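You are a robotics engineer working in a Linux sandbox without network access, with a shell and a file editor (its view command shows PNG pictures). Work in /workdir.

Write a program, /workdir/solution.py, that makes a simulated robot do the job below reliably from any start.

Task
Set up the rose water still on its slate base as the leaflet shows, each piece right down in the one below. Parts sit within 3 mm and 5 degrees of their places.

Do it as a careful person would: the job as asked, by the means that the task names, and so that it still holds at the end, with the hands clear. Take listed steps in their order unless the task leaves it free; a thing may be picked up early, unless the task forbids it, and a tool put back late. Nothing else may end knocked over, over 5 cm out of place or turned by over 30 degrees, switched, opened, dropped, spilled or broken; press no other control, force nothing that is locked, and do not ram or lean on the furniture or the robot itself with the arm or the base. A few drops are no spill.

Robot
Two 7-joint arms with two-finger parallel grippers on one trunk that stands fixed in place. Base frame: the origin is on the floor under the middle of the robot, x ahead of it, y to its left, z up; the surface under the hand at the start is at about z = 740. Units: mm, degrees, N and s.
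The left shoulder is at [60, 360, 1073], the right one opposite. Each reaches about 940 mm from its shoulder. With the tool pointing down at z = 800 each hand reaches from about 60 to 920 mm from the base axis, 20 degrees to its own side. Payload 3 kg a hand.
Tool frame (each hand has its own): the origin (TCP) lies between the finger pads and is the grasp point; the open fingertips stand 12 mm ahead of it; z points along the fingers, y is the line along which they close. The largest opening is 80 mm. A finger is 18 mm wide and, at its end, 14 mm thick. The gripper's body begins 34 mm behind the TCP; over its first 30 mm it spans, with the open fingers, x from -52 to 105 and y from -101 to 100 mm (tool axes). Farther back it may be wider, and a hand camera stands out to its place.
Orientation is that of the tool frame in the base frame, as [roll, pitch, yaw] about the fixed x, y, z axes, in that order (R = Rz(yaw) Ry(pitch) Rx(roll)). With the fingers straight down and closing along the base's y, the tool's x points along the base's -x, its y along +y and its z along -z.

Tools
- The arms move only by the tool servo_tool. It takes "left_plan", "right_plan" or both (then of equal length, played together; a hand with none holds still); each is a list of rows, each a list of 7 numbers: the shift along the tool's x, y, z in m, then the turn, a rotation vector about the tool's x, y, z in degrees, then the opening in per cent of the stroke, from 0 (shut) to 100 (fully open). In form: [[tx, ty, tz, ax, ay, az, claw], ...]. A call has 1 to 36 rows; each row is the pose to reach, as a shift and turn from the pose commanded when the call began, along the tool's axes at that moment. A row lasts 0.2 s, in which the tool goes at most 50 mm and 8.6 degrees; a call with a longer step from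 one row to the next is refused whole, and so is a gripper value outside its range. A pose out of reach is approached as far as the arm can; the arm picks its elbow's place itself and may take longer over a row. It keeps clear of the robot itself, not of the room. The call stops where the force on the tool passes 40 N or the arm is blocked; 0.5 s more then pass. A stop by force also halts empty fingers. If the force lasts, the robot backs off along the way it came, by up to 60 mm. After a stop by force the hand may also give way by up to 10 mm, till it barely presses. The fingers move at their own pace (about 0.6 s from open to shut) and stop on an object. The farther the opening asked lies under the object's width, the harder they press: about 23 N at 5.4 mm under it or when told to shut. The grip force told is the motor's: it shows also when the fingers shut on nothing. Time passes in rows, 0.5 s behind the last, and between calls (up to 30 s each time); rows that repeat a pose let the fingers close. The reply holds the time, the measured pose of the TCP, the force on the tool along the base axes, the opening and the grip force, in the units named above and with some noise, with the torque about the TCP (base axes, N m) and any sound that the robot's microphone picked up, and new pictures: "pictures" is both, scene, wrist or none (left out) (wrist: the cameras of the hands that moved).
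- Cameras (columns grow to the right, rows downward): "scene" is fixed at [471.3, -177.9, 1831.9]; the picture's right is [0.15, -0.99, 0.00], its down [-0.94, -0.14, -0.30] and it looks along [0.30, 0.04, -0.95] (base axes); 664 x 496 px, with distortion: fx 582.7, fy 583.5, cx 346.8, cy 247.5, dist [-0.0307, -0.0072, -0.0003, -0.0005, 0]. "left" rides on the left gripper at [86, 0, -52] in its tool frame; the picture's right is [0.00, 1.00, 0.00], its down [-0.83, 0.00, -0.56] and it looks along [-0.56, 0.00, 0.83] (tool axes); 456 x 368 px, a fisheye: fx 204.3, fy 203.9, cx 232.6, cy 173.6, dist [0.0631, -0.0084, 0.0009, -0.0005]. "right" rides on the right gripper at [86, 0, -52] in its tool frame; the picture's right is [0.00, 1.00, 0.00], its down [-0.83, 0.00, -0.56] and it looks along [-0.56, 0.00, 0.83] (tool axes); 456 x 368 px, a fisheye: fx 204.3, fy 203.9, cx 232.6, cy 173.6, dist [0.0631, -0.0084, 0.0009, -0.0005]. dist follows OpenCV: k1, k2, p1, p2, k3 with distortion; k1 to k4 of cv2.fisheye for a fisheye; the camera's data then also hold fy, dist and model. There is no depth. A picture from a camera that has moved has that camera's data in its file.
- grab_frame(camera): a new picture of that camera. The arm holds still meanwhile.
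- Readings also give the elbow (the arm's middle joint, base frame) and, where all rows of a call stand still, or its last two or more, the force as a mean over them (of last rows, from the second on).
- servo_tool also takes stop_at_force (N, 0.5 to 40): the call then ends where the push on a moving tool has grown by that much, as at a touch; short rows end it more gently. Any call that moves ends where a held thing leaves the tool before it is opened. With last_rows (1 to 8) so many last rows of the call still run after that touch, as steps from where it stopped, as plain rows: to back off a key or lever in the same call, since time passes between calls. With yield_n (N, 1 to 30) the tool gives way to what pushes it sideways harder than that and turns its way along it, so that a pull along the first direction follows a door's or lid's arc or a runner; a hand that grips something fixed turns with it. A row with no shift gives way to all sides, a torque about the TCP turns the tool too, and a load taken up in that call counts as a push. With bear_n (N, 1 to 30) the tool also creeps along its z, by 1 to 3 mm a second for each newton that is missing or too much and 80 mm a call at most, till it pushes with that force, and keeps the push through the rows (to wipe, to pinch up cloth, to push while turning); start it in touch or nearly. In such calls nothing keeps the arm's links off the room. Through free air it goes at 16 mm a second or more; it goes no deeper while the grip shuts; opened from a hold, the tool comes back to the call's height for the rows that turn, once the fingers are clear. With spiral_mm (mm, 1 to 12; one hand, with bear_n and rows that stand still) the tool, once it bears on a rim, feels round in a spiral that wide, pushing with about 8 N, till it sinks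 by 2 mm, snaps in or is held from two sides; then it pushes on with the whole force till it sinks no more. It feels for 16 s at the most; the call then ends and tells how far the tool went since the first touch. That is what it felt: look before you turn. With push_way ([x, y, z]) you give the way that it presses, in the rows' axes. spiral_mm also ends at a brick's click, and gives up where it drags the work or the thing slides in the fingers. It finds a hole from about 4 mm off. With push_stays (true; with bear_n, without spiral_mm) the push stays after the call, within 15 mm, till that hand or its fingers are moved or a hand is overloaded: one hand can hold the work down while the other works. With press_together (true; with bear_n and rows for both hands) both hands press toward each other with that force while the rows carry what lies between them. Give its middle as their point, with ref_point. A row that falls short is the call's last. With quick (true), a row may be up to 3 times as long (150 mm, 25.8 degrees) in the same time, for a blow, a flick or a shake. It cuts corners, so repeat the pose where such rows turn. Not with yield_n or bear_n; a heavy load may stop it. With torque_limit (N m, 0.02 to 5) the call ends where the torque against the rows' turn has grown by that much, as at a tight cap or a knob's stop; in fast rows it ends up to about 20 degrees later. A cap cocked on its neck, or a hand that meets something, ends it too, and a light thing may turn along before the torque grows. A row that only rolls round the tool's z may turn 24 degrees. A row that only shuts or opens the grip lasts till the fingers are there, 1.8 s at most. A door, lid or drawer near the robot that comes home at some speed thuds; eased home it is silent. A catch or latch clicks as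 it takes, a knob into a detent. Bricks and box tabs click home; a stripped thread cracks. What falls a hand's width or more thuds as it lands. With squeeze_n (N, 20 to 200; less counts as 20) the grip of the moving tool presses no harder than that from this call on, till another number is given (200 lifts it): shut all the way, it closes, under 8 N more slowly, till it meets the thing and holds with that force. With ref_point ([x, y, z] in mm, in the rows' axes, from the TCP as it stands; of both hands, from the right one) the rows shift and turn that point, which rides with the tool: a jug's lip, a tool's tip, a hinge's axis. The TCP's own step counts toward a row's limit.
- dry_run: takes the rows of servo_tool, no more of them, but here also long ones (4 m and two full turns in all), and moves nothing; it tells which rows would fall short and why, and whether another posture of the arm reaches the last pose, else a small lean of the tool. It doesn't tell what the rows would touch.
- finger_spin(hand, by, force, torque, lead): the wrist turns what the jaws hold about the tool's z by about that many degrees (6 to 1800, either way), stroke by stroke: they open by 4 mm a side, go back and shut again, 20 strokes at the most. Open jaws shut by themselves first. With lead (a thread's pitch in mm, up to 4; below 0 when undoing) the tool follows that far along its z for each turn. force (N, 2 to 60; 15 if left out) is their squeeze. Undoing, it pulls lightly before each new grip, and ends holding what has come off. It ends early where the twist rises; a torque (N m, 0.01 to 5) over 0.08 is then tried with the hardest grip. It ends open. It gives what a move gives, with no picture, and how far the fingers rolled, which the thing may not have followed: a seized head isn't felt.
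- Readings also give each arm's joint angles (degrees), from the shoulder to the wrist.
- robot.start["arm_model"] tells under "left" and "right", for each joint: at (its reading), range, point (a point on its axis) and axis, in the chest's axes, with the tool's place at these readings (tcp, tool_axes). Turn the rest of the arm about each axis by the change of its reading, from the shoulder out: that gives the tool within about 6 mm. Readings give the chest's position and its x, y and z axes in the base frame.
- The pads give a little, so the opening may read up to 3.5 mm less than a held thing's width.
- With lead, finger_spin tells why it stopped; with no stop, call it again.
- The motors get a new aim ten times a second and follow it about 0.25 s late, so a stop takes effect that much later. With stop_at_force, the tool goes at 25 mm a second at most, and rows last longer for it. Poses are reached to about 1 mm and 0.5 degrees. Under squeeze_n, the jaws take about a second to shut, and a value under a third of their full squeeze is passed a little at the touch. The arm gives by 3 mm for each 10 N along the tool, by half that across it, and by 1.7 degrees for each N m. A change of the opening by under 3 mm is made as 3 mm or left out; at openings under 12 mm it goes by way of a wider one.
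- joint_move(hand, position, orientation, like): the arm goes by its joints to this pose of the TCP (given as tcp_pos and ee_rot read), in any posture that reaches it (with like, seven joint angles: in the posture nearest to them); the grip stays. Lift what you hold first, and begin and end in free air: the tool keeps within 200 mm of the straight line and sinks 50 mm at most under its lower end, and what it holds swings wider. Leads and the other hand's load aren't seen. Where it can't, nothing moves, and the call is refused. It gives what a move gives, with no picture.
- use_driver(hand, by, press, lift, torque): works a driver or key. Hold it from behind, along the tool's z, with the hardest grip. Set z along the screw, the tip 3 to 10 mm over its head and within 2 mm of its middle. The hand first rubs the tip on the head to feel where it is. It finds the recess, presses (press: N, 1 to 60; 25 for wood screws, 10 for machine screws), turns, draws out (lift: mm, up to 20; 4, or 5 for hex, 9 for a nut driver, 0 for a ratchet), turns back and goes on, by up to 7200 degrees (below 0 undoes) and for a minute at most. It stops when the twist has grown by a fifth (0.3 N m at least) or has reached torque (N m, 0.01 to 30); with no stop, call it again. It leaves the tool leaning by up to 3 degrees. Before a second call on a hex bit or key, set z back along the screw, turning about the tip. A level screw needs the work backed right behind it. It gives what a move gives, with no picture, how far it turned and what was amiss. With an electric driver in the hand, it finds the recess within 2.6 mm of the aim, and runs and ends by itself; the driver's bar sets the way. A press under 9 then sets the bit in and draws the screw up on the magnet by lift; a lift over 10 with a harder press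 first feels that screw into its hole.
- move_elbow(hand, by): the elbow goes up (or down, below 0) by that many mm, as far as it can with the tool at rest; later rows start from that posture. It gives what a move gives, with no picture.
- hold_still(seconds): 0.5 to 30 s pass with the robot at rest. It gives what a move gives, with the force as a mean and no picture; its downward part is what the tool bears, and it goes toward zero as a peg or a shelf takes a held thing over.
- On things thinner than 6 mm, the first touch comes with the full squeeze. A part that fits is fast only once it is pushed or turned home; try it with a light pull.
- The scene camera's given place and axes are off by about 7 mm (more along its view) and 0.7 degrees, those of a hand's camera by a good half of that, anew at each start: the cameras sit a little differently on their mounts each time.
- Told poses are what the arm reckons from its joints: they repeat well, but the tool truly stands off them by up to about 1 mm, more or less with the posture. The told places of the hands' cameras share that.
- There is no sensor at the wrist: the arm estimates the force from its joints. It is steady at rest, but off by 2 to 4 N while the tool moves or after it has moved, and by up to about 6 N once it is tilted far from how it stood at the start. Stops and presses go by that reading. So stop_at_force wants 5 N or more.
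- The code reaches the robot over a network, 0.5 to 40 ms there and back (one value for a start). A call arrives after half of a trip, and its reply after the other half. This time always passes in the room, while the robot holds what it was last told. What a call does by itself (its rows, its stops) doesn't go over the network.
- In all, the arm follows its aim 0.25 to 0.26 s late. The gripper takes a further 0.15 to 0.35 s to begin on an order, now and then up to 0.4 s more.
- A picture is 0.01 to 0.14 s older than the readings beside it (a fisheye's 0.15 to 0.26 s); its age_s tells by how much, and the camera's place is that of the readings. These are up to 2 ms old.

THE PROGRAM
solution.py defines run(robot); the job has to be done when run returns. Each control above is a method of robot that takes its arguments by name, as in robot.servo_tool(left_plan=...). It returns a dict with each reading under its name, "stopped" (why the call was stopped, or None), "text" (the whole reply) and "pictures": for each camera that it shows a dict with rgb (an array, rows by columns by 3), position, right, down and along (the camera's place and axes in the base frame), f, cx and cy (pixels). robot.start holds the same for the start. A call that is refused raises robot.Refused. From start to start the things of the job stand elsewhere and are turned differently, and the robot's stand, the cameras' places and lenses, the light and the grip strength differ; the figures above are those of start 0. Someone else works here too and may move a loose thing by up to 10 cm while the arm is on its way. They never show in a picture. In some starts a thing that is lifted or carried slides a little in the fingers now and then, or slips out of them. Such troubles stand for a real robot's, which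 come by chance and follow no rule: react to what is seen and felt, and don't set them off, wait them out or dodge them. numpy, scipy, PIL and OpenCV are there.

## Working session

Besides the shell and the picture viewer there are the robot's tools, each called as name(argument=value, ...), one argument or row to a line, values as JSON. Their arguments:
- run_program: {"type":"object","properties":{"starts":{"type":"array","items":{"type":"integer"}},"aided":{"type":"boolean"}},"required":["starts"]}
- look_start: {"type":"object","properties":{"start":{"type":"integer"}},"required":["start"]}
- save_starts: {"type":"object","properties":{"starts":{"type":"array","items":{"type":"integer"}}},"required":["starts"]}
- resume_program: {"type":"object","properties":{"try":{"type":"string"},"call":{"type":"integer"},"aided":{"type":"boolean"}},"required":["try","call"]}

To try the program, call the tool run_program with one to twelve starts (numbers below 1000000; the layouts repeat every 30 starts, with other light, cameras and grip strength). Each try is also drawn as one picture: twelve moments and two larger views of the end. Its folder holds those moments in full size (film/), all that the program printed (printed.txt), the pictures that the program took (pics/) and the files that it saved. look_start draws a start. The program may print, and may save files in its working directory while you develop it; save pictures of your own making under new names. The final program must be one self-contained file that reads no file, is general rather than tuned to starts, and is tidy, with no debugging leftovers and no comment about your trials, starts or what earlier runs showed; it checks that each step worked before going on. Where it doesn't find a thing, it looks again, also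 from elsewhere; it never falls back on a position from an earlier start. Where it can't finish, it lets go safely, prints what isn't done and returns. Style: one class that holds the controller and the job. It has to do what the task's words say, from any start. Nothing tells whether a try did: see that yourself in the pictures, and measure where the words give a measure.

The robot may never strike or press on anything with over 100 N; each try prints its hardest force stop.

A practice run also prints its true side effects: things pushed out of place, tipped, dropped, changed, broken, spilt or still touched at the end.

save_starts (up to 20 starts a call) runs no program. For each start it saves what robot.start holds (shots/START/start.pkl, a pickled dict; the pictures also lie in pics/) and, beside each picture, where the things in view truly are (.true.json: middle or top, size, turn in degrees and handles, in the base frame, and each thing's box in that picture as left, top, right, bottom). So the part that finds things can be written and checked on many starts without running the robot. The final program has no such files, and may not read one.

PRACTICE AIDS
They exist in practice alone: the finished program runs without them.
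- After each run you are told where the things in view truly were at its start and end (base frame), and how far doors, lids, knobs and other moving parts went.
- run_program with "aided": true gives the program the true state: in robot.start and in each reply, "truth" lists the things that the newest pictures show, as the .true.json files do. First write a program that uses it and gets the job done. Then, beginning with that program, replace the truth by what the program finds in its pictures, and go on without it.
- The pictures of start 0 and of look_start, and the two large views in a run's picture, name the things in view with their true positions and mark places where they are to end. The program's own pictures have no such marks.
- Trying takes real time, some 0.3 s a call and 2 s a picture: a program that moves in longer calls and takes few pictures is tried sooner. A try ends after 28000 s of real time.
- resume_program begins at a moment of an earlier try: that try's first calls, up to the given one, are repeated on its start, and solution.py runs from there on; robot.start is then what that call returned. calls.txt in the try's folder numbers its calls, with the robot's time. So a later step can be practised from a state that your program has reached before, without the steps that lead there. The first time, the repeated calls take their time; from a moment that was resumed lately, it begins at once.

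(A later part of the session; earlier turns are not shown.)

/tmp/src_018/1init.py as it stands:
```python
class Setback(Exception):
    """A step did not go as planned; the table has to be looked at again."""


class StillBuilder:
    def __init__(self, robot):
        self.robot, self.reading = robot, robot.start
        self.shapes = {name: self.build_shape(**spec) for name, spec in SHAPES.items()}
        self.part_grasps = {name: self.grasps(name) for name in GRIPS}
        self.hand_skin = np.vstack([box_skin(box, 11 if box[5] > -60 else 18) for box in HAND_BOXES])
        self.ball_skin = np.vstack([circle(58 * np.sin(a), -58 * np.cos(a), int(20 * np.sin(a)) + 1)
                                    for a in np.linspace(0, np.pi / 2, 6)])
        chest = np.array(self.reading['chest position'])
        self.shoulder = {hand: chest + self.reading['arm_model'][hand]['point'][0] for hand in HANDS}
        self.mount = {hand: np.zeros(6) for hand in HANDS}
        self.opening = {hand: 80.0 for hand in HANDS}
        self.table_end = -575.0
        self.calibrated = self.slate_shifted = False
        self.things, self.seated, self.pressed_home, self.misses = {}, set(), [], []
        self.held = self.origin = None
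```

```bash
cd /workdir; ls; wc -l src/*; cat mk.sh; cat src/0head.py src/1init.py
```

```text
dev
layouts.json
mk.sh
pics
runs
shots
solution.py
src
start0
tab.py
   264 src/0head.py
    26 src/1init.py
   461 src/2see.py
   453 src/3plan.py
   121 src/4move.py
   552 src/5job.py
     2 src/9run.py
  1879 total
#!/bin/bash
cd /workdir
if [ "$1" = final ]; then cat src/[0-9]*.py > solution.py; else cat src/[0-8]*.py dev/tail.py > solution.py; fi
python3 -c "import ast;ast.parse(open('solution.py').read())" && wc -l solution.py
"""Sets up the rose water still on its slate base.

Things are found by colour in several hand-camera pictures and then measured by
fitting their outlines. Lengths are in mm, angles in degrees, in the base frame.
"""
from contextlib import contextmanager
from itertools import product
from types import SimpleNamespace as Record

import cv2
import numpy as np
from scipy import ndimage
from scipy.spatial.transform import Rotation, Slerp

TABLE, TABLE_FRONT = 740.0, 532.0
UP = np.array([0.0, 0.0, 1.0])
HANDS = {'left': 1, 'right': -1}
OTHER_HAND = {'left': 'right', 'right': 'left'}

# Shapes in their own frame, with the origin under the middle of the foot.
#   rims: visible circles (r, z); walls: outlines (r, z) that show as silhouettes;
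#   solid: opaque sections (r, z); boxes: (x0, x1, y0, y1, z0, z1); tube: centre line (x, z);
#   rings: (colour, weight, r, z) and marks: (colour, weight, xs, ys, z) are colour probes.
SHAPES = {
    'tea light': dict(
        rims=[(19, 0), (19, 16)], walls=[[(19, 0), (19, 16)]],
        solid=[[(0, 0), (19, 0), (19, 16), (0, 16)]],
        rings=[('white', 1, 12, 16), ('white', -1, 30, 16)]),
    'stove sleeve': dict(
        rims=[(29, 0), (29, 45), (26, 45), (26, 0)], walls=[[(29, 0), (29, 45)]],
        solid=[[(26, 0), (29, 0), (29, 45), (26, 45)]],
        rings=[('dark', .5, 25, 40), ('dark', .5, 25, 16), ('dark', -1, 44, 24)]),
    'boiler': dict(
        rims=[(24.6, 0), (29.5, 92), (26.3, 92), (29.5, 72)],
        walls=[[(29.5, 72), (29.5, 92)], [(24.6, 0), (24.6, 6)],
               [(33, 8), (40, 17), (44.3, 28), (45.4, 39), (44, 50), (39.4, 61), (31, 71)]],
        solid=[[(0, 0), (24.6, 0), (24.6, 6), (30, 6), (33, 8), (40, 17), (44.3, 28), (45.4, 39),
                (44, 50), (39.4, 61), (29.5, 72), (29.5, 92), (26.3, 92), (26.3, 10), (0, 10)]],
        rings=[('copper', .6, 39, 40), ('copper', .4, 25, 88), ('copper', -1, 62, 40)]),
    'petal column': dict(
        rims=[(25.5, 0), (29.5, 10), (29.5, 17.5), (29.5, 42.5), (29.5, 56), (26.3, 56), (26.3, 42.5)],
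        walls=[[(25.5, 0), (25.5, 10)], [(29.5, 10), (29.5, 17.5)], [(29.5, 42.5), (29.5, 56)]],
        solid=[[(0, 0), (25.5, 0), (25.5, 10), (29.5, 10), (29.5, 17.5), (23, 17.5), (23, 36), (0, 36)],
               [(26.3, 42.5), (29.5, 42.5), (29.5, 56), (26.3, 56)]],
        rings=[('red', .6, 12, 32), ('copper', .3, 27, 48), ('copper', .3, 24, 16), ('copper', -1, 46, 32)]),
    'onion head': dict(
        rims=[(25.5, 0), (29.5, 10), (29.5, 22), (8.3, 60), (5.8, 60), (8.3, 46)],
        walls=[[(25.5, 0), (25.5, 10)], [(29.5, 10), (29.5, 22)], [(8.3, 46), (8.3, 60)],
               [(29.3, 22), (28.2, 27), (25.2, 32), (19.4, 37.6), (13.6, 42), (8.5, 46)]],
        solid=[[(0, 0), (25.5, 0), (25.5, 10), (29.5, 10), (29.5, 22), (28.2, 27), (25.2, 32),
                (19.4, 37.6), (8.3, 46), (8.3, 60), (5.8, 60), (5.8, 46), (0, 46)]],
        rings=[('copper', .9, 22, 16), ('brass', .3, 4, 56), ('red', -.5, 12, 32), ('copper', -1, 42, 16)]),
    'bottle': dict(
        rims=[(27.2, 15), (27.2, 47.5), (13.4, 85)],
        walls=[[(27, 0), (27, 52), (24, 60), (13, 68)], [(12.3, 68), (12.3, 82)]],
        solid=[[(26, 15), (27.2, 15), (27.2, 47.5), (26, 47.5)]],
        rings=[('grey', .6, 18, 16), ('grey', .4, 20, 40), ('dark', -.5, 20, 32), ('grey', -1, 44, 24)]),
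    'coil cooler': dict(
        rims=[(8.5, 0), (27, 14), (27, 22.5), (27, 84), (27, 91.4), (8.3, 105), (5.8, 105), (8.3, 91.4)],
        walls=[[(8.5, 0), (8.5, 14)], [(27, 14), (27, 22.5)], [(27, 84), (27, 91.4)],
               [(8.3, 91.4), (8.3, 105)]],
        solid=[[(0, 0), (8.5, 0), (8.5, 14), (27, 14), (27, 22.5), (0, 22.5)],
               [(0, 84), (27, 84), (27, 91.4), (8.3, 91.4), (8.3, 105), (5.8, 105), (5.8, 91.4), (0, 91.4)]],
        rings=[('copper', .7, 20, 88), ('copper', .3, 18, 24), ('brass', .3, 4, 104), ('copper', -1, 40, 88)]),
    'pipe': dict(
        tube=[(-60.3, 54), (-60.3, 85), (-58.3, 91.6), (-53.3, 94.7), (-46.3, 94.3), (53.7, 48.3),
              (58.8, 43), (60.3, 36), (60.3, 3)],
        marks=[('copper', 1, (-50,), (0,), 95), ('copper', 1, (-25,), (0,), 84), ('copper', 1, (0,), (0,), 72),
               ('copper', 1, (25,), (0,), 61), ('copper', 1, (50,), (0,), 49), ('copper', 1, (61,), (0,), 28),
               ('copper', -2, (-40,), (-14, 14), 92), ('copper', -2, (0,), (-14, 14), 72),
               ('copper', -2, (50,), (-14, 14), 49)]),
    'pipe rest': dict(
        boxes=[(-78, 78, -25, 25, 0, 8), (-78, -44, -17, 17, 8, 75), (44, 78, -17, 17, 8, 24)]),
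    'slate': dict(
        boxes=[(-124.6, 124.6, -64.6, 64.6, 2, 16)],
        marks=[('slate', 1, (-115, -95, -15, 15, 115), (-55, -40, 40, 55), 16),
               ('slate', -.5, (-110, -40, 40, 110), (-80, 80), 16), ('slate', -.5, (-140, 140), (-50, 0, 50), 16),
               ('brass', .2, (-77, -33), (0,), 20), ('brass', .2, (-55,), (-22, 22), 20),
               ('brass', .2, (35, 95), (0,), 24), ('brass', .2, (65,), (-30, 30), 24)]),
    'small ring': dict(
        rims=[(25.2, 5), (20.2, 4.7)], solid=[[(20.2, 0), (25.2, 0), (25.2, 4.7), (20.2, 4.7)]]),
    'large ring': dict(
        rims=[(31.8, 11.8), (27.7, 11.1)], solid=[[(27.7, 0), (31.8, 0), (31.8, 11.1), (27.7, 11.1)]]),
    'cooler block': dict(
        boxes=[(-37.5, 37.5, -37.5, 37.5, 0, 26)], rims=[(10, 26)],
        rings=[('shade', 1, 4, 24), ('shade', -1, 20, 24), ('grey', -1, 20, 24), ('copper', -1, 20, 24)]),
    'leaflet': dict(
        sheet=(420, 135, 265),
        marks=[('white', 1, range(-200, 201, 50), (4,), 8), ('white', .5, (-200, 200), (24,), 48),
               ('white', -1, range(-200, 201, 50), (-14,), 0), ('white', -.5, (-226, 226), (12,), 24)]),
    'glass dome': dict(
        walls=[[(48, 0), (48, 105), (42, 128), (26, 143), (10, 148), (10, 165)]], rims=[(48, 0)],
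        rings=[('brass', 1, 4, 160), ('brass', -1, 24, 160)]),
    'rose': dict(
        walls=[[(42, 0), (42, 30), (25, 32), (25, 92)]],
        rings=[('red', 1, 8, 72), ('red', -1, 36, 72), ('copper', -1, 36, 48)]),
}
TUBE_RADIUS = 3.8
PIPE_IN_REST, COOLER_IN_BLOCK = 12.0, 10.0

# The leaflet's order. For each part: the piece that it goes into, the height of its foot over that
# piece's foot, and how deep it goes in.
PARTS = {name: Record(seat=seat, rise=rise, depth=depth) for name, seat, rise, depth in [
    ('tea light', 'small ring', 0, 5), ('stove sleeve', 'small ring', 0, 5), ('boiler', 'stove sleeve', 37, 8),
    ('petal column', 'boiler', 82, 10), ('onion head', 'petal column', 46, 10), ('bottle', 'large ring', 0, 12),
    ('coil cooler', 'bottle', 68.7, 14), ('pipe', 'coil cooler', 91.5, 13.5)]}
STACKS = (tuple(PARTS)[:5], tuple(PARTS)[5:])

# Heights and widths at which a thing is gripped, the surest first; further ones for a thing that has fallen or is
# hemmed in; the hardest squeeze for it in N.
GRIPS = {name: Record(usual=usual, further=further, squeeze=squeeze) for name, usual, further, squeeze in [
    ('tea light', [(18.5, 38)], [(8, 38)], 20),
    ('stove sleeve', [(23, 58), (32, 58)], [(42, 58), (13, 58)], 30),
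    ('boiler', [(85.5, 59)], [(91, 59)], 35),
    ('petal column', [(33, 59), (50, 59)], [(16, 59)], 30),
    ('onion head', [(59, 17)], [(17, 59)], 30),
    ('bottle', [(54, 54)], [(34, 54), (78, 26)], 30),
    ('coil cooler', [(75, 54), (87, 54)], [(52, 54), (102, 17), (22, 54)], 30),
    ('pipe', [], [], 45),
    ('large ring', [(14.5, 63)], [], 45)]}
# For each part: the tilt from which it settles upright when let go, those in which it lies on the table, and those
# in which it may come to rest against other things.
TILTS = {name: Record(settling=settling, lying=lying, resting=lying + propped) for name, settling, lying, propped in [
    ('tea light', 35, (90,), (15,)),
    ('stove sleeve', 26, (90,), (15,)),
    ('boiler', 10, (105,), (20, 35, 50, 65, 80, 92)),
    ('petal column', 20, (90,), (15, 75, 105)),
    ('onion head', 37, (122,), (15, 68, 90, 108)),
    ('bottle', 14, (90,), (15, 75, 105)),
    ('coil cooler', 0, (90,), (37, 75, 105)),
    ('pipe', 0, (90, -90), ())]}
RINGS = {'small ring': (-55.3, 0, 16), 'large ring': (65.2, 0, 16)}

# Places on the pipe for the fingers, each with the way that the tube runs there.
PIPE_SLOPE, LONG_LEG, SHORT_LEG = (np.array(place) for place in [
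    [(-2, 0, 69), (.908, 0, -.418)], [(60.3, 0, 20), (0, 0, -1)], [(-60.3, 0, 68), (0, 0, -1)]])
HANDOVER = np.array([620.0, 0.0, 1030.0])

FINGER_PLAY, EMPTY_HEIGHT, CARRY_CLEARANCE = 14.0, 130.0, 22.0
RELAY_COST = 4.0
USUAL_LEAN, STEEPEST, MOST_SIDEWAYS, MOST_ROLL = 45.0, 63.0, 44.0, 21.0
SURVEY = [(640, 380), (770, 320), (750, 70), (640, 150)]
PARK = {'left': (430, 510, 1090), 'right': (450, -370, 1090)}
FAINT_MATCH, GOOD_MATCH, SURE_MATCH = .25, .38, .47
FINDING_ORDER = ('boiler', 'coil cooler', 'onion head', 'rose', 'petal column', 'pipe', 'stove sleeve', 'tea light',
                 'bottle', 'glass dome', 'cooler block')

# Offsets along and across the camera's view at which a part that does not go in is tried.
NUDGES = [(0, 0), (0, 0), (-1.4, 0), (1.4, 0), (0, 1.2), (0, -1.2), (-2.8, 0), (2.8, 0),
          (-1.8, 1.6), (-1.8, -1.6), (1.8, 1.6), (1.8, -1.6)]

# The hand behind the fingers, as boxes in the tool frame.
HAND_BOXES = [(-22, 22, -102, 102, -55, -34), (-32, 32, -102, 102, -105, -55), (-53, -30, -17, 17, -80, -34),
              (72, 106, -15, 15, -78, -40), (30, 72, -6, 6, -90, -56), (-46, 46, -88, 46, -150, -100),
              (-45, 45, -45, 45, -250, -150)]
UPPER_ARM, FOREARM, WRIST_OFFSET, HAND_LENGTH = 326.6, 392.8, 88.0, 207.0

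# Grid of the obstacles' height map: first cell, spacing, cells along x and y.
MAP_ORIGIN, MAP_STEP, MAP_SIZE = np.array([450.0, -850.0]), 2.0, (380, 850)

# Grid of the colour search: first cell, spacing, cells along x and y.
GRID_ORIGIN, GRID_STEP, GRID_SIZE = np.array([500.0, -680.0]), 4.0, (160, 350)

# Standard deviations of a fit: shifts along, then turns about the three axes.
STANDING = (20, 20, 0, 0, 0, 0)
TURNED = (20, 20, 0, 0, 0, 10)
FIXED = (0, 0, 0, 0, 0, 0)
LOOSE = (20, 20, 10, 5, 5, 2)
LYING = (20, 20, 2, 3, 3, 10)
FREE = (20, 20, 20, 20, 20, 20)
MOUNT = (5, 5, 5, .5, .5, .5)
MOUNT_PLACE = (3, 3, 3, 0, 0, 0)
MOUNT_SIDE = (3, 0, 0, 0, 0, 0)
GRIPPED = (.2, .5, .2, .3, .1, .5)
IN_HAND = (2, .5, 3, .5, 1.5, .5)


def turn(axis, angle):
    return Rotation.from_euler(axis, angle, degrees=True).as_matrix()


def spin(vector):
    return Rotation.from_rotvec(vector, degrees=True).as_matrix()


def tool_axes(yaw, lean=0.0):
    """Fingers down and leaning toward the yaw; the camera is on the side away from it."""
    return turn('z', yaw) @ turn('y', -lean) @ np.diag([-1.0, 1.0, -1.0])


def angle_between(a, b):
    return np.degrees(Rotation.from_matrix(a.T @ b).magnitude())


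def unit(v):
    return v / (np.linalg.norm(v, axis=-1, keepdims=True) + 1e-9)


def ramp(x, low, high):
    return np.clip((x - low) / (high - low), 0, 1)


def circle(r, z, count):
    a = np.linspace(0, 2 * np.pi, count, endpoint=False)
    return np.c_[r * np.cos(a), r * np.sin(a), np.full(count, z)]


def along(line, step):
    """Evenly spread points and their directions on a polyline."""
    points, ways = [], []
    for a, b in zip(np.array(line[:-1], float), np.array(line[1:], float)):
        count = max(1, int(round(np.linalg.norm(b - a) / step)))
        points.append(a + (b - a) * ((np.arange(count) + .5) / count)[:, None])
        ways.append(np.tile(unit(b - a), (count, 1)))
    return np.vstack(points), np.vstack(ways)


def box_skin(box, step):
    axes = [np.linspace(a, b, int(np.ceil((b - a) / step)) + 1) for a, b in zip(box[::2], box[1::2])]
    points = np.stack(np.meshgrid(*axes), -1).reshape(-1, 3)
    return points[(np.isclose(points, box[::2]) | np.isclose(points, box[1::2])).any(1)]


def seats_of(name):
    return ('onion head', 'coil cooler') if name == 'pipe' else (PARTS[name].seat,)


def least_match(name):
    """The share of a part's edges that must show; those of the black sleeve are faint on the slate."""
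    return {'stove sleeve': FAINT_MATCH, 'pipe': SURE_MATCH}.get(name, GOOD_MATCH)


def tilt_of(R):
    """The angle between a frame's z and the vertical."""
    return np.degrees(np.arccos(np.clip(R[..., 2, 2], -1, 1)))


def bearing(way):
    return np.degrees(np.arctan2(way[..., 1], way[..., 0]))


def is_upright(thing):
    return thing.shape.round and tilt_of(thing.R) < 1


def has_fallen(thing):
    return tilt_of(thing.R) > 20


def carried(tool, before, after):
    """The tool pose that stands to a thing after a move as the given one did before it."""
    swing = after.R @ before.R.T
    return after.p + swing @ (tool[0] - before.p), swing @ tool[1]


def cheapest(plans):
    return min(filter(None, plans), key=lambda plan: plan.cost, default=None)


def sample(image, uv, mode=cv2.INTER_LINEAR):
    uv = np.ascontiguousarray(uv, np.float32)
    return cv2.remap(image, uv, None, mode, borderMode=cv2.BORDER_REPLICATE)


class Setback(Exception):
    """A step did not go as planned; the table has to be looked at again."""


class Moved(Setback):
    """A thing has left its place or the fingers."""


class StillBuilder:
    def __init__(self, robot):
        self.robot, self.reading = robot, robot.start
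        self.shapes = {name: self.build_shape(**spec) for name, spec in SHAPES.items()}
        self.part_grasps = {name: self.pipe_grasps() if name == 'pipe' else self.round_grasps(name) for name in GRIPS}
        self.hand_skin = np.vstack([box_skin(box, 11 if box[5] > -60 else 18) for box in HAND_BOXES])
        self.ball_skin = np.vstack([circle(58 * np.sin(a), -58 * np.cos(a), int(20 * np.sin(a)) + 1)
                                    for a in np.linspace(0, np.pi / 2, 6)])
        chest = np.array(self.reading['chest position'])
        self.shoulder = {hand: chest + self.reading['arm_model'][hand]['point'][0] for hand in HANDS}
        self.mount = {hand: np.zeros(6) for hand in HANDS}
        self.opening = {hand: 80.0 for hand in HANDS}
        self.table_end = -575.0
        self.calibrated = self.slate_shifted = False
        self.things, self.seated, self.pressed_home, self.misses = {}, set(), [], []
        self.held = self.origin = None
        self.last_places, self.failed_holds = {}, {hand: [] for hand in HANDS}
```

```bash
cd /workdir; cat src/2see.py
```

```text
    # ---------------------------------------------------------------- shapes

    @staticmethod
    def build_shape(rims=(), walls=(), solid=(), boxes=(), tube=None, sheet=None, rings=(), marks=()):
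        """Turns an entry of SHAPES into edge points, skin points and colour probes."""
        creases, ways, skin, flanks = [np.zeros((0, 3))], [np.zeros((0, 3))], [], [np.zeros((0, 4))]
        for r, z in rims:
            creases.append(circle(r, z, max(20, int(2.5 * r))))
            ways.append(unit(np.cross(UP, creases[-1])))
            skin += [circle(q, z, int(2 * q) + 1) for q in np.arange(r, 0, -3)]
        for wall in walls:
            points, way = along(wall, 2.5)
            flanks.append(np.c_[points, way[:, 1], -way[:, 0]])
            skin += [circle(r, z, int(2 * r) + 1) for r, z in points]
        lines = []
        for x0, x1, y0, y1, z0, z1 in boxes:
            corners = [(x0, y0), (x1, y0), (x1, y1), (x0, y1), (x0, y0)]
            lines += [[(*c, z) for c in corners] for z in (z0, z1)]
            lines += [[(*c, z0), (*c, z1)] for c in corners[:4]]
            skin.append(box_skin((x0, x1, y0, y1, z0, z1), 3))
        if sheet:
            w, back, high = sheet[0] / 2, *sheet[1:]
            lines.append([(-w, back, high), (-w, 0, 0), (w, 0, 0), (w, back, high)])
            skin += [along([(x, 0, 0), (x, back, high)], 5)[0] for x in np.arange(-w, w + 1, 3)]
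        for line in lines:
            points, way = along(line, 5)
            creases.append(points)
            ways.append(way)
        if tube:
            tube = along([(x, 0, z) for x, z in tube], 2)
            skin += [tube[0] + TUBE_RADIUS * s * axis for axis in np.eye(3) for s in (-1, 1)]
        section = np.zeros((4 * 130, 4 * 60), np.uint8)
        for outline in solid:
            cv2.fillPoly(section, [np.int32(np.round(4 * np.array(outline)))], 1)
        section = ndimage.binary_erosion(np.pad(section, ((0, 0), (4, 0)), 'edge'), np.ones((5, 5)))[:, 4:]
        probes = [(colour, weight, circle(r, z, 8)) for colour, weight, r, z in rings]
        probes += [(colour, weight, np.array([(x, y, z) for x in xs for y in ys], float))
                   for colour, weight, xs, ys, z in marks]
        skin = np.vstack(skin)
        middle = (skin.min(0) + skin.max(0)) / 2
        return Record(creases=np.vstack(creases), ways=np.vstack(ways), flanks=np.vstack(flanks), tube=tube,
                      section=section if solid else None, boxes=np.array(boxes, float), probes=probes,
                      skin=skin, middle=middle, size=np.linalg.norm(skin - middle, axis=1).max(),
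                      radius=np.hypot(skin[:, 0], skin[:, 1]).max(), height=skin[:, 2].max(),
                      round=not (len(boxes) or tube or sheet))

    def thing(self, name, p, R=np.eye(3)):
        return Record(name=name, shape=self.shapes[name], p=np.array(p, float), R=R, match=0.0, seen=0)

    def copy(self, thing):
        return self.thing(thing.name, thing.p, thing.R)

    @staticmethod
    def centre(thing):
        return thing.p + thing.R @ thing.shape.middle

    @staticmethod
    def screened(thing, points, eye):
        """Tells for each point whether the thing stands between it and the eye."""
        shape, hidden = thing.shape, np.zeros(len(points), bool)
        if shape.section is None and not len(shape.boxes):
            return hidden
        start = (points - thing.p) @ thing.R
        way = unit((eye - points) @ thing.R)
        nearest = ((shape.middle - start) * way).sum(1)
        miss = np.linalg.norm(start + way * nearest[:, None] - shape.middle, axis=1)
        near = (miss < shape.size) & (nearest > -shape.size)
        start, way, nearest = start[near], way[near], nearest[near]
        hit = np.zeros(len(start), bool)
        for box in shape.boxes:
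            ends = np.stack([box[::2] + .3 - start, box[1::2] - .3 - start]) / (way + 1e-9)
            hit |= np.maximum(ends.min(0).max(1), 0) < ends.max(0).min(1)
        if shape.section is not None:
            t = np.maximum(nearest - shape.size, 1)[:, None] + np.arange(0, 2 * shape.size, 1.0)
            q = start[:, None] + way[:, None] * t[..., None]
            r, z = np.int32(4 * np.hypot(q[..., 0], q[..., 1]) + .5), np.int32(4 * q[..., 2] + .5)
            hit |= shape.section[np.clip(z, 0, 519), np.minimum(r, 239)].any(1)
        hidden[near] = hit
        return hidden

    @staticmethod
    def contour(thing, eye):
        """Points and directions of the edges that the thing would show to the eye if it were clear."""
        shape = thing.shape
        local = (eye - thing.p) @ thing.R
        points, ways = [shape.creases], [shape.ways]
        r, z, out, up = shape.flanks.T
        cosine = (r - up * (local[2] - z) / out) / max(np.hypot(*local[:2]), 1e-6)
        r, z, out, up, cosine = (v[np.abs(cosine) < 1] for v in (r, z, out, up, cosine))
        for side in (-1, 1):
            a = np.arctan2(local[1], local[0]) + side * np.arccos(cosine)
            points.append(np.c_[r * np.cos(a), r * np.sin(a), z])
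            ways.append(unit(np.cross(np.c_[out * np.cos(a), out * np.sin(a), up], points[-1] - local)))
        if shape.tube:
            centres, tangents = shape.tube[0] - local, shape.tube[1]
            across = unit(np.cross(tangents, centres))
            normals = np.vstack([c * across + s * np.cross(unit(centres), across) for c, s, _ in circle(1, 0, 16)])
            rays = np.tile(centres, (16, 1)) + TUBE_RADIUS * normals
            outer = ((centres ** 2).sum(1) - (unit(rays) @ centres.T) ** 2).min(1) > (TUBE_RADIUS - .1) ** 2
            points.append(rays[outer] + local)
            ways.append(unit(np.cross(normals, rays))[outer])
        return np.vstack(points) @ thing.R.T + thing.p, np.vstack(ways) @ thing.R.T

    # ---------------------------------------------------------------- pictures

    def make_view(self, hand, picture, tool, gap):
        tone = cv2.GaussianBlur(picture['rgb'].astype(np.float32), (0, 0), .7)
        gx, gy = (cv2.Sobel(tone, cv2.CV_32F, *d, scale=1 / 8) for d in ((1, 0), (0, 1)))
        scale = 4 + .06 * cv2.GaussianBlur(tone.mean(2), (0, 0), 2)
        tensor = np.dstack([(gx * gx).sum(2), (gx * gy).sum(2), (gy * gy).sum(2)]) / scale[..., None] ** 2
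        u, _, vt = np.linalg.svd(np.array([picture[k] for k in ('right', 'down', 'along')], float).T)
        return Record(hand=hand, picture=picture, tool=tool, gap=gap, tone=tone, scale=scale, tensor=tensor,
                      p=np.array(picture['position'], float), R=u @ vt, mount=self.mount[hand], colours=None)

    @staticmethod
    def camera(view):
        return view.p + view.R @ view.mount[:3], view.R @ spin(view.mount[3:])

    def project(self, view, points):
        eye, axes = self.camera(view)
        q = (points - eye) @ axes
        r = np.hypot(q[..., 0], q[..., 1]) + 1e-9
        angle = np.arctan2(r, q[..., 2])
        picture, square = view.picture, angle * angle
        k = picture['dist']
        scale = angle * (1 + square * (k[0] + square * (k[1] + square * (k[2] + square * k[3])))) / r
        return np.stack([q[..., 0] * scale * picture['f'] + picture['cx'],
                         q[..., 1] * scale * picture['fy'] + picture['cy']], -1)

    def in_sight(self, view, points, uv):
        """Tells which points lie in the picture and not behind the camera's own hand."""
        rows, columns = view.scale.shape
        u, v = uv[..., 0], uv[..., 1]
        seen = (u > 4) & (u < columns - 5) & (v > 4) & (v < rows - 5)
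        seen &= np.hypot(u - view.picture['cx'], v - view.picture['cy']) < 222
        p, R = view.tool
        eye = (self.camera(view)[0] - p) @ R
        ray = (points - p) @ R - eye
        back = np.maximum(-ray[..., 0], 1e-6)
        seen &= ray[..., 2] > .38 * back
        for x in (-11, 11):
            t = (eye[0] - x) / back
            y, z = np.abs(eye[1] + ray[..., 1] * t) - view.gap / 2, eye[2] + ray[..., 2] * t
            seen &= ~((t < 1.15) & (z < 15) & (y > -2.5) & (y < 31 - 13 * ramp(z, -25, 0)))
        return seen

    def edges(self, view, thing, others):
        """The thing's visible edges: their points, places in the picture and normals there."""
        eye = self.camera(view)[0]
        points, ways = self.contour(thing, eye)
        keep = self.in_sight(view, points, self.project(view, points))
        for screen in [thing] + [o for o in others if o is not thing]:
            keep[keep] = ~self.screened(screen, points[keep], eye)
        points, ways = points[keep], ways[keep]
        uv = self.project(view, points)
        way = unit(self.project(view, points + .2 * ways) - uv)
        return points, uv, np.c_[way[:, 1], -way[:, 0]]

    @staticmethod
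    def nearest_edge(view, uv, normal, reach):
        """Offset in pixels to the likeliest edge along each normal, and a weight for it."""
        steps = np.arange(-reach - 1, reach + 1.01, .5)
        line = uv[:, None] + steps[:, None] * normal[:, None]
        side = np.c_[-normal[:, 1], normal[:, 0]][:, None]
        profile = sum(sample(view.tone, line + k * side, cv2.INTER_CUBIC) for k in (-1, 0, 1)) / 3
        slope = np.linalg.norm(profile[:, 2:] - profile[:, :-2], axis=2) / sample(view.scale, uv[:, None])
        a, b, c, steps = slope[:, :-2], slope[:, 1:-1], slope[:, 2:], steps[2:-2]
        merit = np.where((b >= a) & (b > c), b / (b + 1) * np.exp(-.5 * (steps / (.6 * reach)) ** 2), 0)
        best = np.arange(len(uv)), merit.argmax(1)
        a, b, c, found = a[best], b[best], c[best], merit[best] > 0
        offset = steps[best[1]] + .25 * (a - c) / np.minimum(a - 2 * b + c, -1e-6)
        return offset * found, b * b / (b * b + .6) * found

    # ---------------------------------------------------------------- measuring

    def slide(self, views, thing, others, span, step, axes=np.eye(3)[:2]):
        """Shifts the thing within a span to where its edges lie best on those of the pictures."""
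        line = np.arange(-span, span + 1e-6, step)
        shifts = np.stack(np.meshgrid(*[line] * len(axes)), -1).reshape(-1, len(axes)) @ axes
        merit = np.zeros(len(shifts))
        for view in views:
            points, uv, normal = (a[::2] for a in self.edges(view, thing, others))
            if len(points):
                flow = np.stack([self.project(view, points + e) - uv for e in np.eye(3)])
                xx, xy, yy = np.moveaxis(sample(view.tensor, uv + np.tensordot(shifts, flow, 1)), -1, 0)
                across = xx * normal[:, 0] ** 2 + 2 * xy * normal.prod(1) + yy * normal[:, 1] ** 2
                slope = np.sqrt(np.maximum(across - 2 * (xx + yy - across), 0))
                merit += (slope / (slope + 1)).sum(1)
        merit *= 1 - .1 * (shifts ** 2).sum(1) / span ** 2
        if merit.any():
            thing.p = thing.p + shifts[merit.argmax()]

    def fit(self, views, things, others, slack=STANDING, reaches=(3, 3, 2, 2), frame=None, mount=None,
            mount_slack=MOUNT):
        """Fits poses to the pictures' edges, and with them a camera's mount if one is given.

        The slack counts along the axes of frame and about its origin, else about each thing's own.
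        Leaves in thing.match the share of its edges that were found, in thing.seen their number.
        """
        spread = np.r_[np.tile(slack, len(things)), () if mount is None else mount_slack]
        stiffness = 10 / np.maximum(spread, 1e-4) ** 2
        total = np.zeros(len(spread))
        for reach in reaches:
            rows, offsets, weights = [], [], []
            for i, thing in enumerate(things):
                pivot, axes = frame or (thing.p, np.eye(3))
                thing.seen, found = 0, 0.0
                for view in views:
                    points, uv, normal = self.edges(view, thing, others)
                    if len(points) < 4:
                        continue
                    offset, weight = self.nearest_edge(view, uv, normal, reach)
                    flow = np.stack([((self.project(view, points + .01 * e) - uv) * normal).sum(1) / .01
                                     for e in np.eye(3)], 1)
                    row = np.zeros((len(points), len(spread)))
                    row[:, 6 * i:6 * i + 6] = np.c_[flow @ axes, np.radians(np.cross(points - pivot, flow)) @ axes]
                    if view.mount is mount:
                        eye, lens = self.camera(view)
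                        row[:, -6:] = -np.c_[flow @ lens, np.radians(np.cross(points - eye, flow)) @ lens]
                    rows.append(row)
                    offsets.append(offset)
                    weights.append(weight)
                    thing.seen += len(points)
                    found += (weight / (1 + offset ** 4)).sum()
                thing.match = found / max(thing.seen, 20)
            if not rows:
                return
            rows, offsets, weights = np.vstack(rows), np.concatenate(offsets), np.concatenate(weights)
            change = np.zeros(len(spread))
            for _ in range(5):
                w = weights / (1 + ((offsets - rows @ change) / (.3 * reach)) ** 2)
                change = np.linalg.solve(rows.T @ (rows * w[:, None]) + np.diag(stiffness),
                                         rows.T @ (w * offsets) - stiffness * total)
            total += change
            for i, thing in enumerate(things):
                pivot, axes = frame or (thing.p, np.eye(3))
                rotation = spin(axes @ change[6 * i + 3:6 * i + 6])
                thing.p = pivot + rotation @ (thing.p - pivot) + axes @ change[6 * i:6 * i + 3]
                thing.R = rotation @ thing.R
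            if mount is not None:
                mount += change[-6:]

    def settle(self, views, thing, others, span):
        """Measures a thing that rests at a known height, from a rough place."""
        self.slide(views, thing, others, span, span / 12)
        slack = TURNED if not thing.shape.round else STANDING if is_upright(thing) else LYING
        self.fit(views, [thing], others, slack, (4, 3, 2, 2))

    def best_pose(self, views, trials, others, span, axes=np.eye(3)[:2], slack=LOOSE):
        """Measures a thing that may be anyhow, from several guesses."""
        for trial in trials:
            self.slide(views, trial, others, span, min(2, span / 6), axes)
            self.fit(views, [trial], others, slack, (5, 4, 3, 2, 2))
        return max(trials, key=lambda t: t.match)

    def pipe_pose(self, views, guess, others):
        """Measures the pipe in its own plane, widely around the guess."""
        middle, trials = self.centre(guess), []
        for tilt in (0, 6, -6, 12, -12, 20, -20):
            R = guess.R @ turn('y', tilt)
            trials.append(self.thing('pipe', middle - R @ guess.shape.middle, R))
        return self.best_pose(views, trials, others, 36, guess.R.T[::2])

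    def best_views(self, views, thing, count=3):
        """The nearest views that have the thing in sight."""
        points = thing.shape.skin[::40] @ thing.R.T + thing.p
        sight = [self.in_sight(v, points, self.project(v, points)).mean() for v in views]
        cost = [np.linalg.norm(v.p - self.centre(thing)) / (s + .01) for v, s in zip(views, sight)]
        return [views[i] for i in np.argsort(cost)[:count] if sight[i] > .3]

    # ---------------------------------------------------------------- finding

    def colour_maps(self, view):
        """How well each pixel suits each colour class, with the table's wood as the reference."""
        if view.colours is None:
            log = np.log(view.tone + 6)
            traits = np.dstack([log[..., 0] - log[..., 1], log[..., 1] - log[..., 2], log.mean(2)])
            x, y = np.meshgrid(np.arange(540, 900, 10.), np.arange(-560, 700, 10.))
            table = np.c_[x.ravel(), y.ravel(), np.full(x.size, TABLE)]
            uv = self.project(view, table)
            wood = sample(traits, uv[self.in_sight(view, table, uv)][None])[0]
            wood = wood[wood[:, 2] > np.percentile(wood[:, 2], 35)]
            warm, yellow, light = np.moveaxis(traits - np.median(wood, 0), -1, 0)
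            grey = ramp(warm + yellow + .2 * np.minimum(light, 0), -.07, -.2) * ramp(warm, .2, .1)
            view.colours = dict(
                copper=ramp(warm, .15, .3), red=ramp(warm - yellow, .5, 1.0), grey=grey,
                brass=ramp(yellow - warm, .08, .25) * ramp(yellow, .05, .2),
                white=grey * ramp(light, -.5, -.1), slate=grey * ramp(light, -.2, -.45),
                dark=ramp(light, -.9, -1.4) * ramp(warm, .3, .15), shade=ramp(light, -.4, -1.0))
        return view.colours

    def colour_layers(self, views):
        """A function that gives a colour's mean over the views on the grid at a height."""
        layers = {}
        cells = np.stack(np.meshgrid(*map(np.arange, GRID_SIZE), indexing='ij'), -1) * GRID_STEP + GRID_ORIGIN

        def layer(colour, z):
            level = int(round((z - TABLE) / 8))
            if level not in layers:
                points = np.dstack([cells, np.full(GRID_SIZE, TABLE + 8 * level)])
                sums, total = {}, .05
                for view in views:
                    uv = self.project(view, points)
                    near = ramp(np.linalg.norm(points - view.p, axis=-1), 700, 350)
                    weight = np.float32(self.in_sight(view, points, uv) * near)
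                    total = total + weight
                    for name, image in self.colour_maps(view).items():
                        sums[name] = sums.get(name, 0) + weight * sample(image, uv)
                layers[level] = {name: np.pad(value / total, 60) for name, value in sums.items()}
            return layers[level][colour]
        return layer

    def candidates(self, layer, name, stances, count, probes=None):
        """The likeliest poses of a thing by colour. A stance is a height and an orientation."""
        probes = probes or self.shapes[name].probes
        best, choice = np.zeros(GRID_SIZE, np.float32), np.zeros(GRID_SIZE, int)
        for k, (z, R) in enumerate(stances):
            merit = np.zeros_like(best)
            for colour, weight, points in probes:
                for x, y, height in points @ R.T:
                    i, j = 60 + int(round(x / GRID_STEP)), 60 + int(round(y / GRID_STEP))
                    merit += weight / len(points) * layer(colour, z + height)[i:i + GRID_SIZE[0], j:j + GRID_SIZE[1]]
            choice[merit > best] = k
            best = np.maximum(best, merit)
        best /= sum(weight for _, weight, _ in probes if weight > 0)
        peaks = np.argwhere((best == ndimage.maximum_filter(best, 15)) & (best > .1))
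        things = []
        for i, j in sorted(peaks, key=lambda cell: -best[tuple(cell)])[:count]:
            z, R = stances[choice[i, j]]
            things.append(self.thing(name, (*(GRID_ORIGIN + GRID_STEP * np.array([i, j])), z), R))
            things[-1].colour = best[i, j]
        return things

    def find_table_end(self, layer):
        """The y at which the table's wood gives way to the wall on the right."""
        grey = layer('grey', TABLE)[60 + 15:60 + 85, 60:60 + GRID_SIZE[1]].mean(0)
        y = GRID_ORIGIN[1] + GRID_STEP * np.arange(GRID_SIZE[1])
        return max(y[(grey > .6) & (y < -480)], default=y[0])

    def stances(self, name):
        """Heights and orientations in which a thing may stand on the table."""
        if name == 'leaflet':
            return [(TABLE, turn('z', a)) for a in range(-130, -50, 3)]
        if name in ('slate', 'pipe'):
            return [(TABLE + PIPE_IN_REST * (name == 'pipe'), turn('z', a)) for a in range(0, 360, 5)]
        return [(TABLE + z, np.eye(3)) for z in ((0, COOLER_IN_BLOCK) if name == 'coil cooler' else (0,))]

    def is_free(self, thing, others):
        """Tells whether a thing can stand there, given the others."""
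        middle = self.centre(thing)
        if middle[0] < TABLE_FRONT or middle[1] < self.table_end + 20:
            return False
        if thing.name in PARTS and (middle[0] > 1010 or middle[1] > 620):
            return False
        for other in others:
            x, y, _ = (middle - other.p) @ other.R
            if other.name == 'leaflet':
                taken = abs(x) < 225 and y > -10
            elif len(other.shape.boxes):
                x0, x1, y0, y1 = other.shape.boxes[0, :4] + (-10, 10, -10, 10)
                taken = x0 < x < x1 and y0 < y < y1 and thing.p[2] < TABLE + 5
            else:
                taken = (other.shape.round and (other.name not in RINGS or thing.p[2] < TABLE + 5)
                         and np.linalg.norm(middle - self.centre(other)) < other.shape.radius + 25)
            if taken:
                return False
        return True

    def trust(self, thing, views):
        """A factor under 1 for a find that one view alone shows, or that a closer look did not bear out."""
        misses = sum(miss.name == thing.name and np.linalg.norm(self.centre(miss) - self.centre(thing)) < 30
                     for miss in self.misses)
        return .85 ** misses * (1 if len(views) > 1 else .6)

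    def search(self, views, layer, name, others, stances=None, keep=1):
        """The best few places of a thing, by colour and then by outline."""
        found = [c for c in self.candidates(layer, name, stances or self.stances(name), 60)
                 if self.is_free(c, others)][:5]
        for i, thing in enumerate(found):
            near, trials = self.best_views(views, thing), [thing]
            if name == 'cooler block':
                trials = [self.thing(name, thing.p, turn('z', a)) for a in range(0, 90, 15)]
            elif name == 'coil cooler' and not stances:
                trials = [self.thing(name, (*thing.p[:2], z), R) for z, R in self.stances(name)]
            for trial in trials:
                self.settle(near, trial, others, 9)
            found[i] = max(trials, key=lambda t: t.match)
            found[i].colour = thing.colour
            found[i].match *= self.trust(found[i], near)
        return sorted(found, key=lambda t: -t.match * t.colour)[:keep]

    def laid(self, name, middle, R, heights=None):
        """The part so turned, with its middle over a point, let down on the table or on a height map."""
        part = self.thing(name, np.r_[middle[:2], 0] - R @ self.shapes[name].middle, R)
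        points = part.shape.skin @ R.T + part.p
        part.p[2] += ((TABLE if heights is None else heights[self.map_cells(points)]) - points[:, 2]).max()
        return part

    def brass_end_up(self, views, cooler):
        """Turns the cooler's pose end for end if its brass spout shows at the foot; the outline cannot tell."""
        ends, lead = cooler.p + np.outer((3, cooler.shape.height - 3), cooler.R[:, 2]), 0
        for view in views:
            eye, uv, colours = self.camera(view)[0], self.project(view, ends), self.colour_maps(view)
            seen = self.in_sight(view, ends, uv) & ~self.screened(cooler, ends + 13 * unit(eye - ends), eye)
            lead += (sample(colours['brass'] - colours['copper'], uv[None])[0] * seen) @ (-1, 1)
        self.note('brass %.2f' % lead)
        if lead < 0:
            cooler.p, cooler.R = cooler.p + cooler.shape.height * cooler.R[:, 2], cooler.R @ turn('x', 180)

    def rough_places(self, guesses, others, about):
        """The first three guesses that lie apart from each other, in free places, and near the given place if any."""
        chosen = []
        for guess in guesses:
            middle = self.centre(guess)
            if (len(chosen) < 3 and middle[0] < 930 and self.is_free(guess, others)
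                    and (about is None or np.linalg.norm((middle - about)[:2]) < 130)
                    and all(np.linalg.norm(middle - self.centre(other)) > 50 for other in chosen)):
                chosen.append(guess)
        return chosen

    def search_fallen(self, views, layer, name, others, about=None):
        """Likely poses of a part that may have fallen anyhow, on the whole table or about a place."""
        if name == 'pipe':
            return self.search_fallen_pipe(views, layer, others, about)
        ways = [np.eye(3)] + [turn('z', yaw) @ turn('y', tilt) for tilt in TILTS[name].resting
                              for yaw in np.arange(0, 360, 12 / np.sin(np.radians(tilt)))]
        stances = [(self.laid(name, UP, R).p[2] + lift, R) for R in ways[::2] for lift in (0, 16)]
        heights = self.height_map([t for t in others if t.name in ('slate', 'cooler block', 'tea light', *RINGS)])
        found = []
        for guess in self.rough_places(self.candidates(layer, name, stances, 60), others, about):
            near = self.best_views(views, guess)
            trials = [self.laid(name, self.centre(guess), R, heights) for R in ways]
            for trial in trials:
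                self.slide(near, trial, others, 20, 2.5)
                self.fit(near, [trial], others, LYING, (5, 3))
            found.append(self.best_pose(near, sorted(trials, key=lambda t: -t.match)[:8], others, 6))
            found[-1].match *= self.trust(found[-1], near)
            if name == 'coil cooler' and has_fallen(found[-1]):
                self.brass_end_up(near, found[-1])
            if found[-1].match > SURE_MATCH + .08:
                break
        return found

    def search_fallen_pipe(self, views, layer, others, about):
        """Likely poses of the pipe, lying flat or propped up."""
        points, ways = (values[3::8] for values in self.shapes['pipe'].tube)
        beside = 13 * np.cross(ways, (0, 1, 0))
        probes = [('copper', 1, points), ('copper', -.5, points + beside), ('copper', -.5, points - beside)]
        flat = [turn('z', yaw) @ turn('x', tilt) for yaw in range(0, 360, 6) for tilt in TILTS['pipe'].lying]
        props = [spin(tilt * axis) for tilt, count in ((12, 6), (25, 8), (40, 10)) for axis in circle(1, 0, count)]
        stances = [(TABLE + TUBE_RADIUS + lift, R) for R in flat for lift in (0, 16, 28)]
        stances += [(self.laid('pipe', UP, prop @ R).p[2], prop @ R) for R in flat for prop in props]
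        found = []
        for guess in self.rough_places(self.candidates(layer, 'pipe', stances, 60, probes), [], about):
            near, middle = self.best_views(views, guess), self.centre(guess)
            trials = [self.thing('pipe', middle + prop @ (guess.p - middle), prop @ guess.R)
                      for prop in [np.eye(3)] + props[:6]]
            found.append(self.best_pose(near, trials, others, 8, np.eye(3), FREE))
            found[-1].match *= self.trust(found[-1], near)
        return found
```

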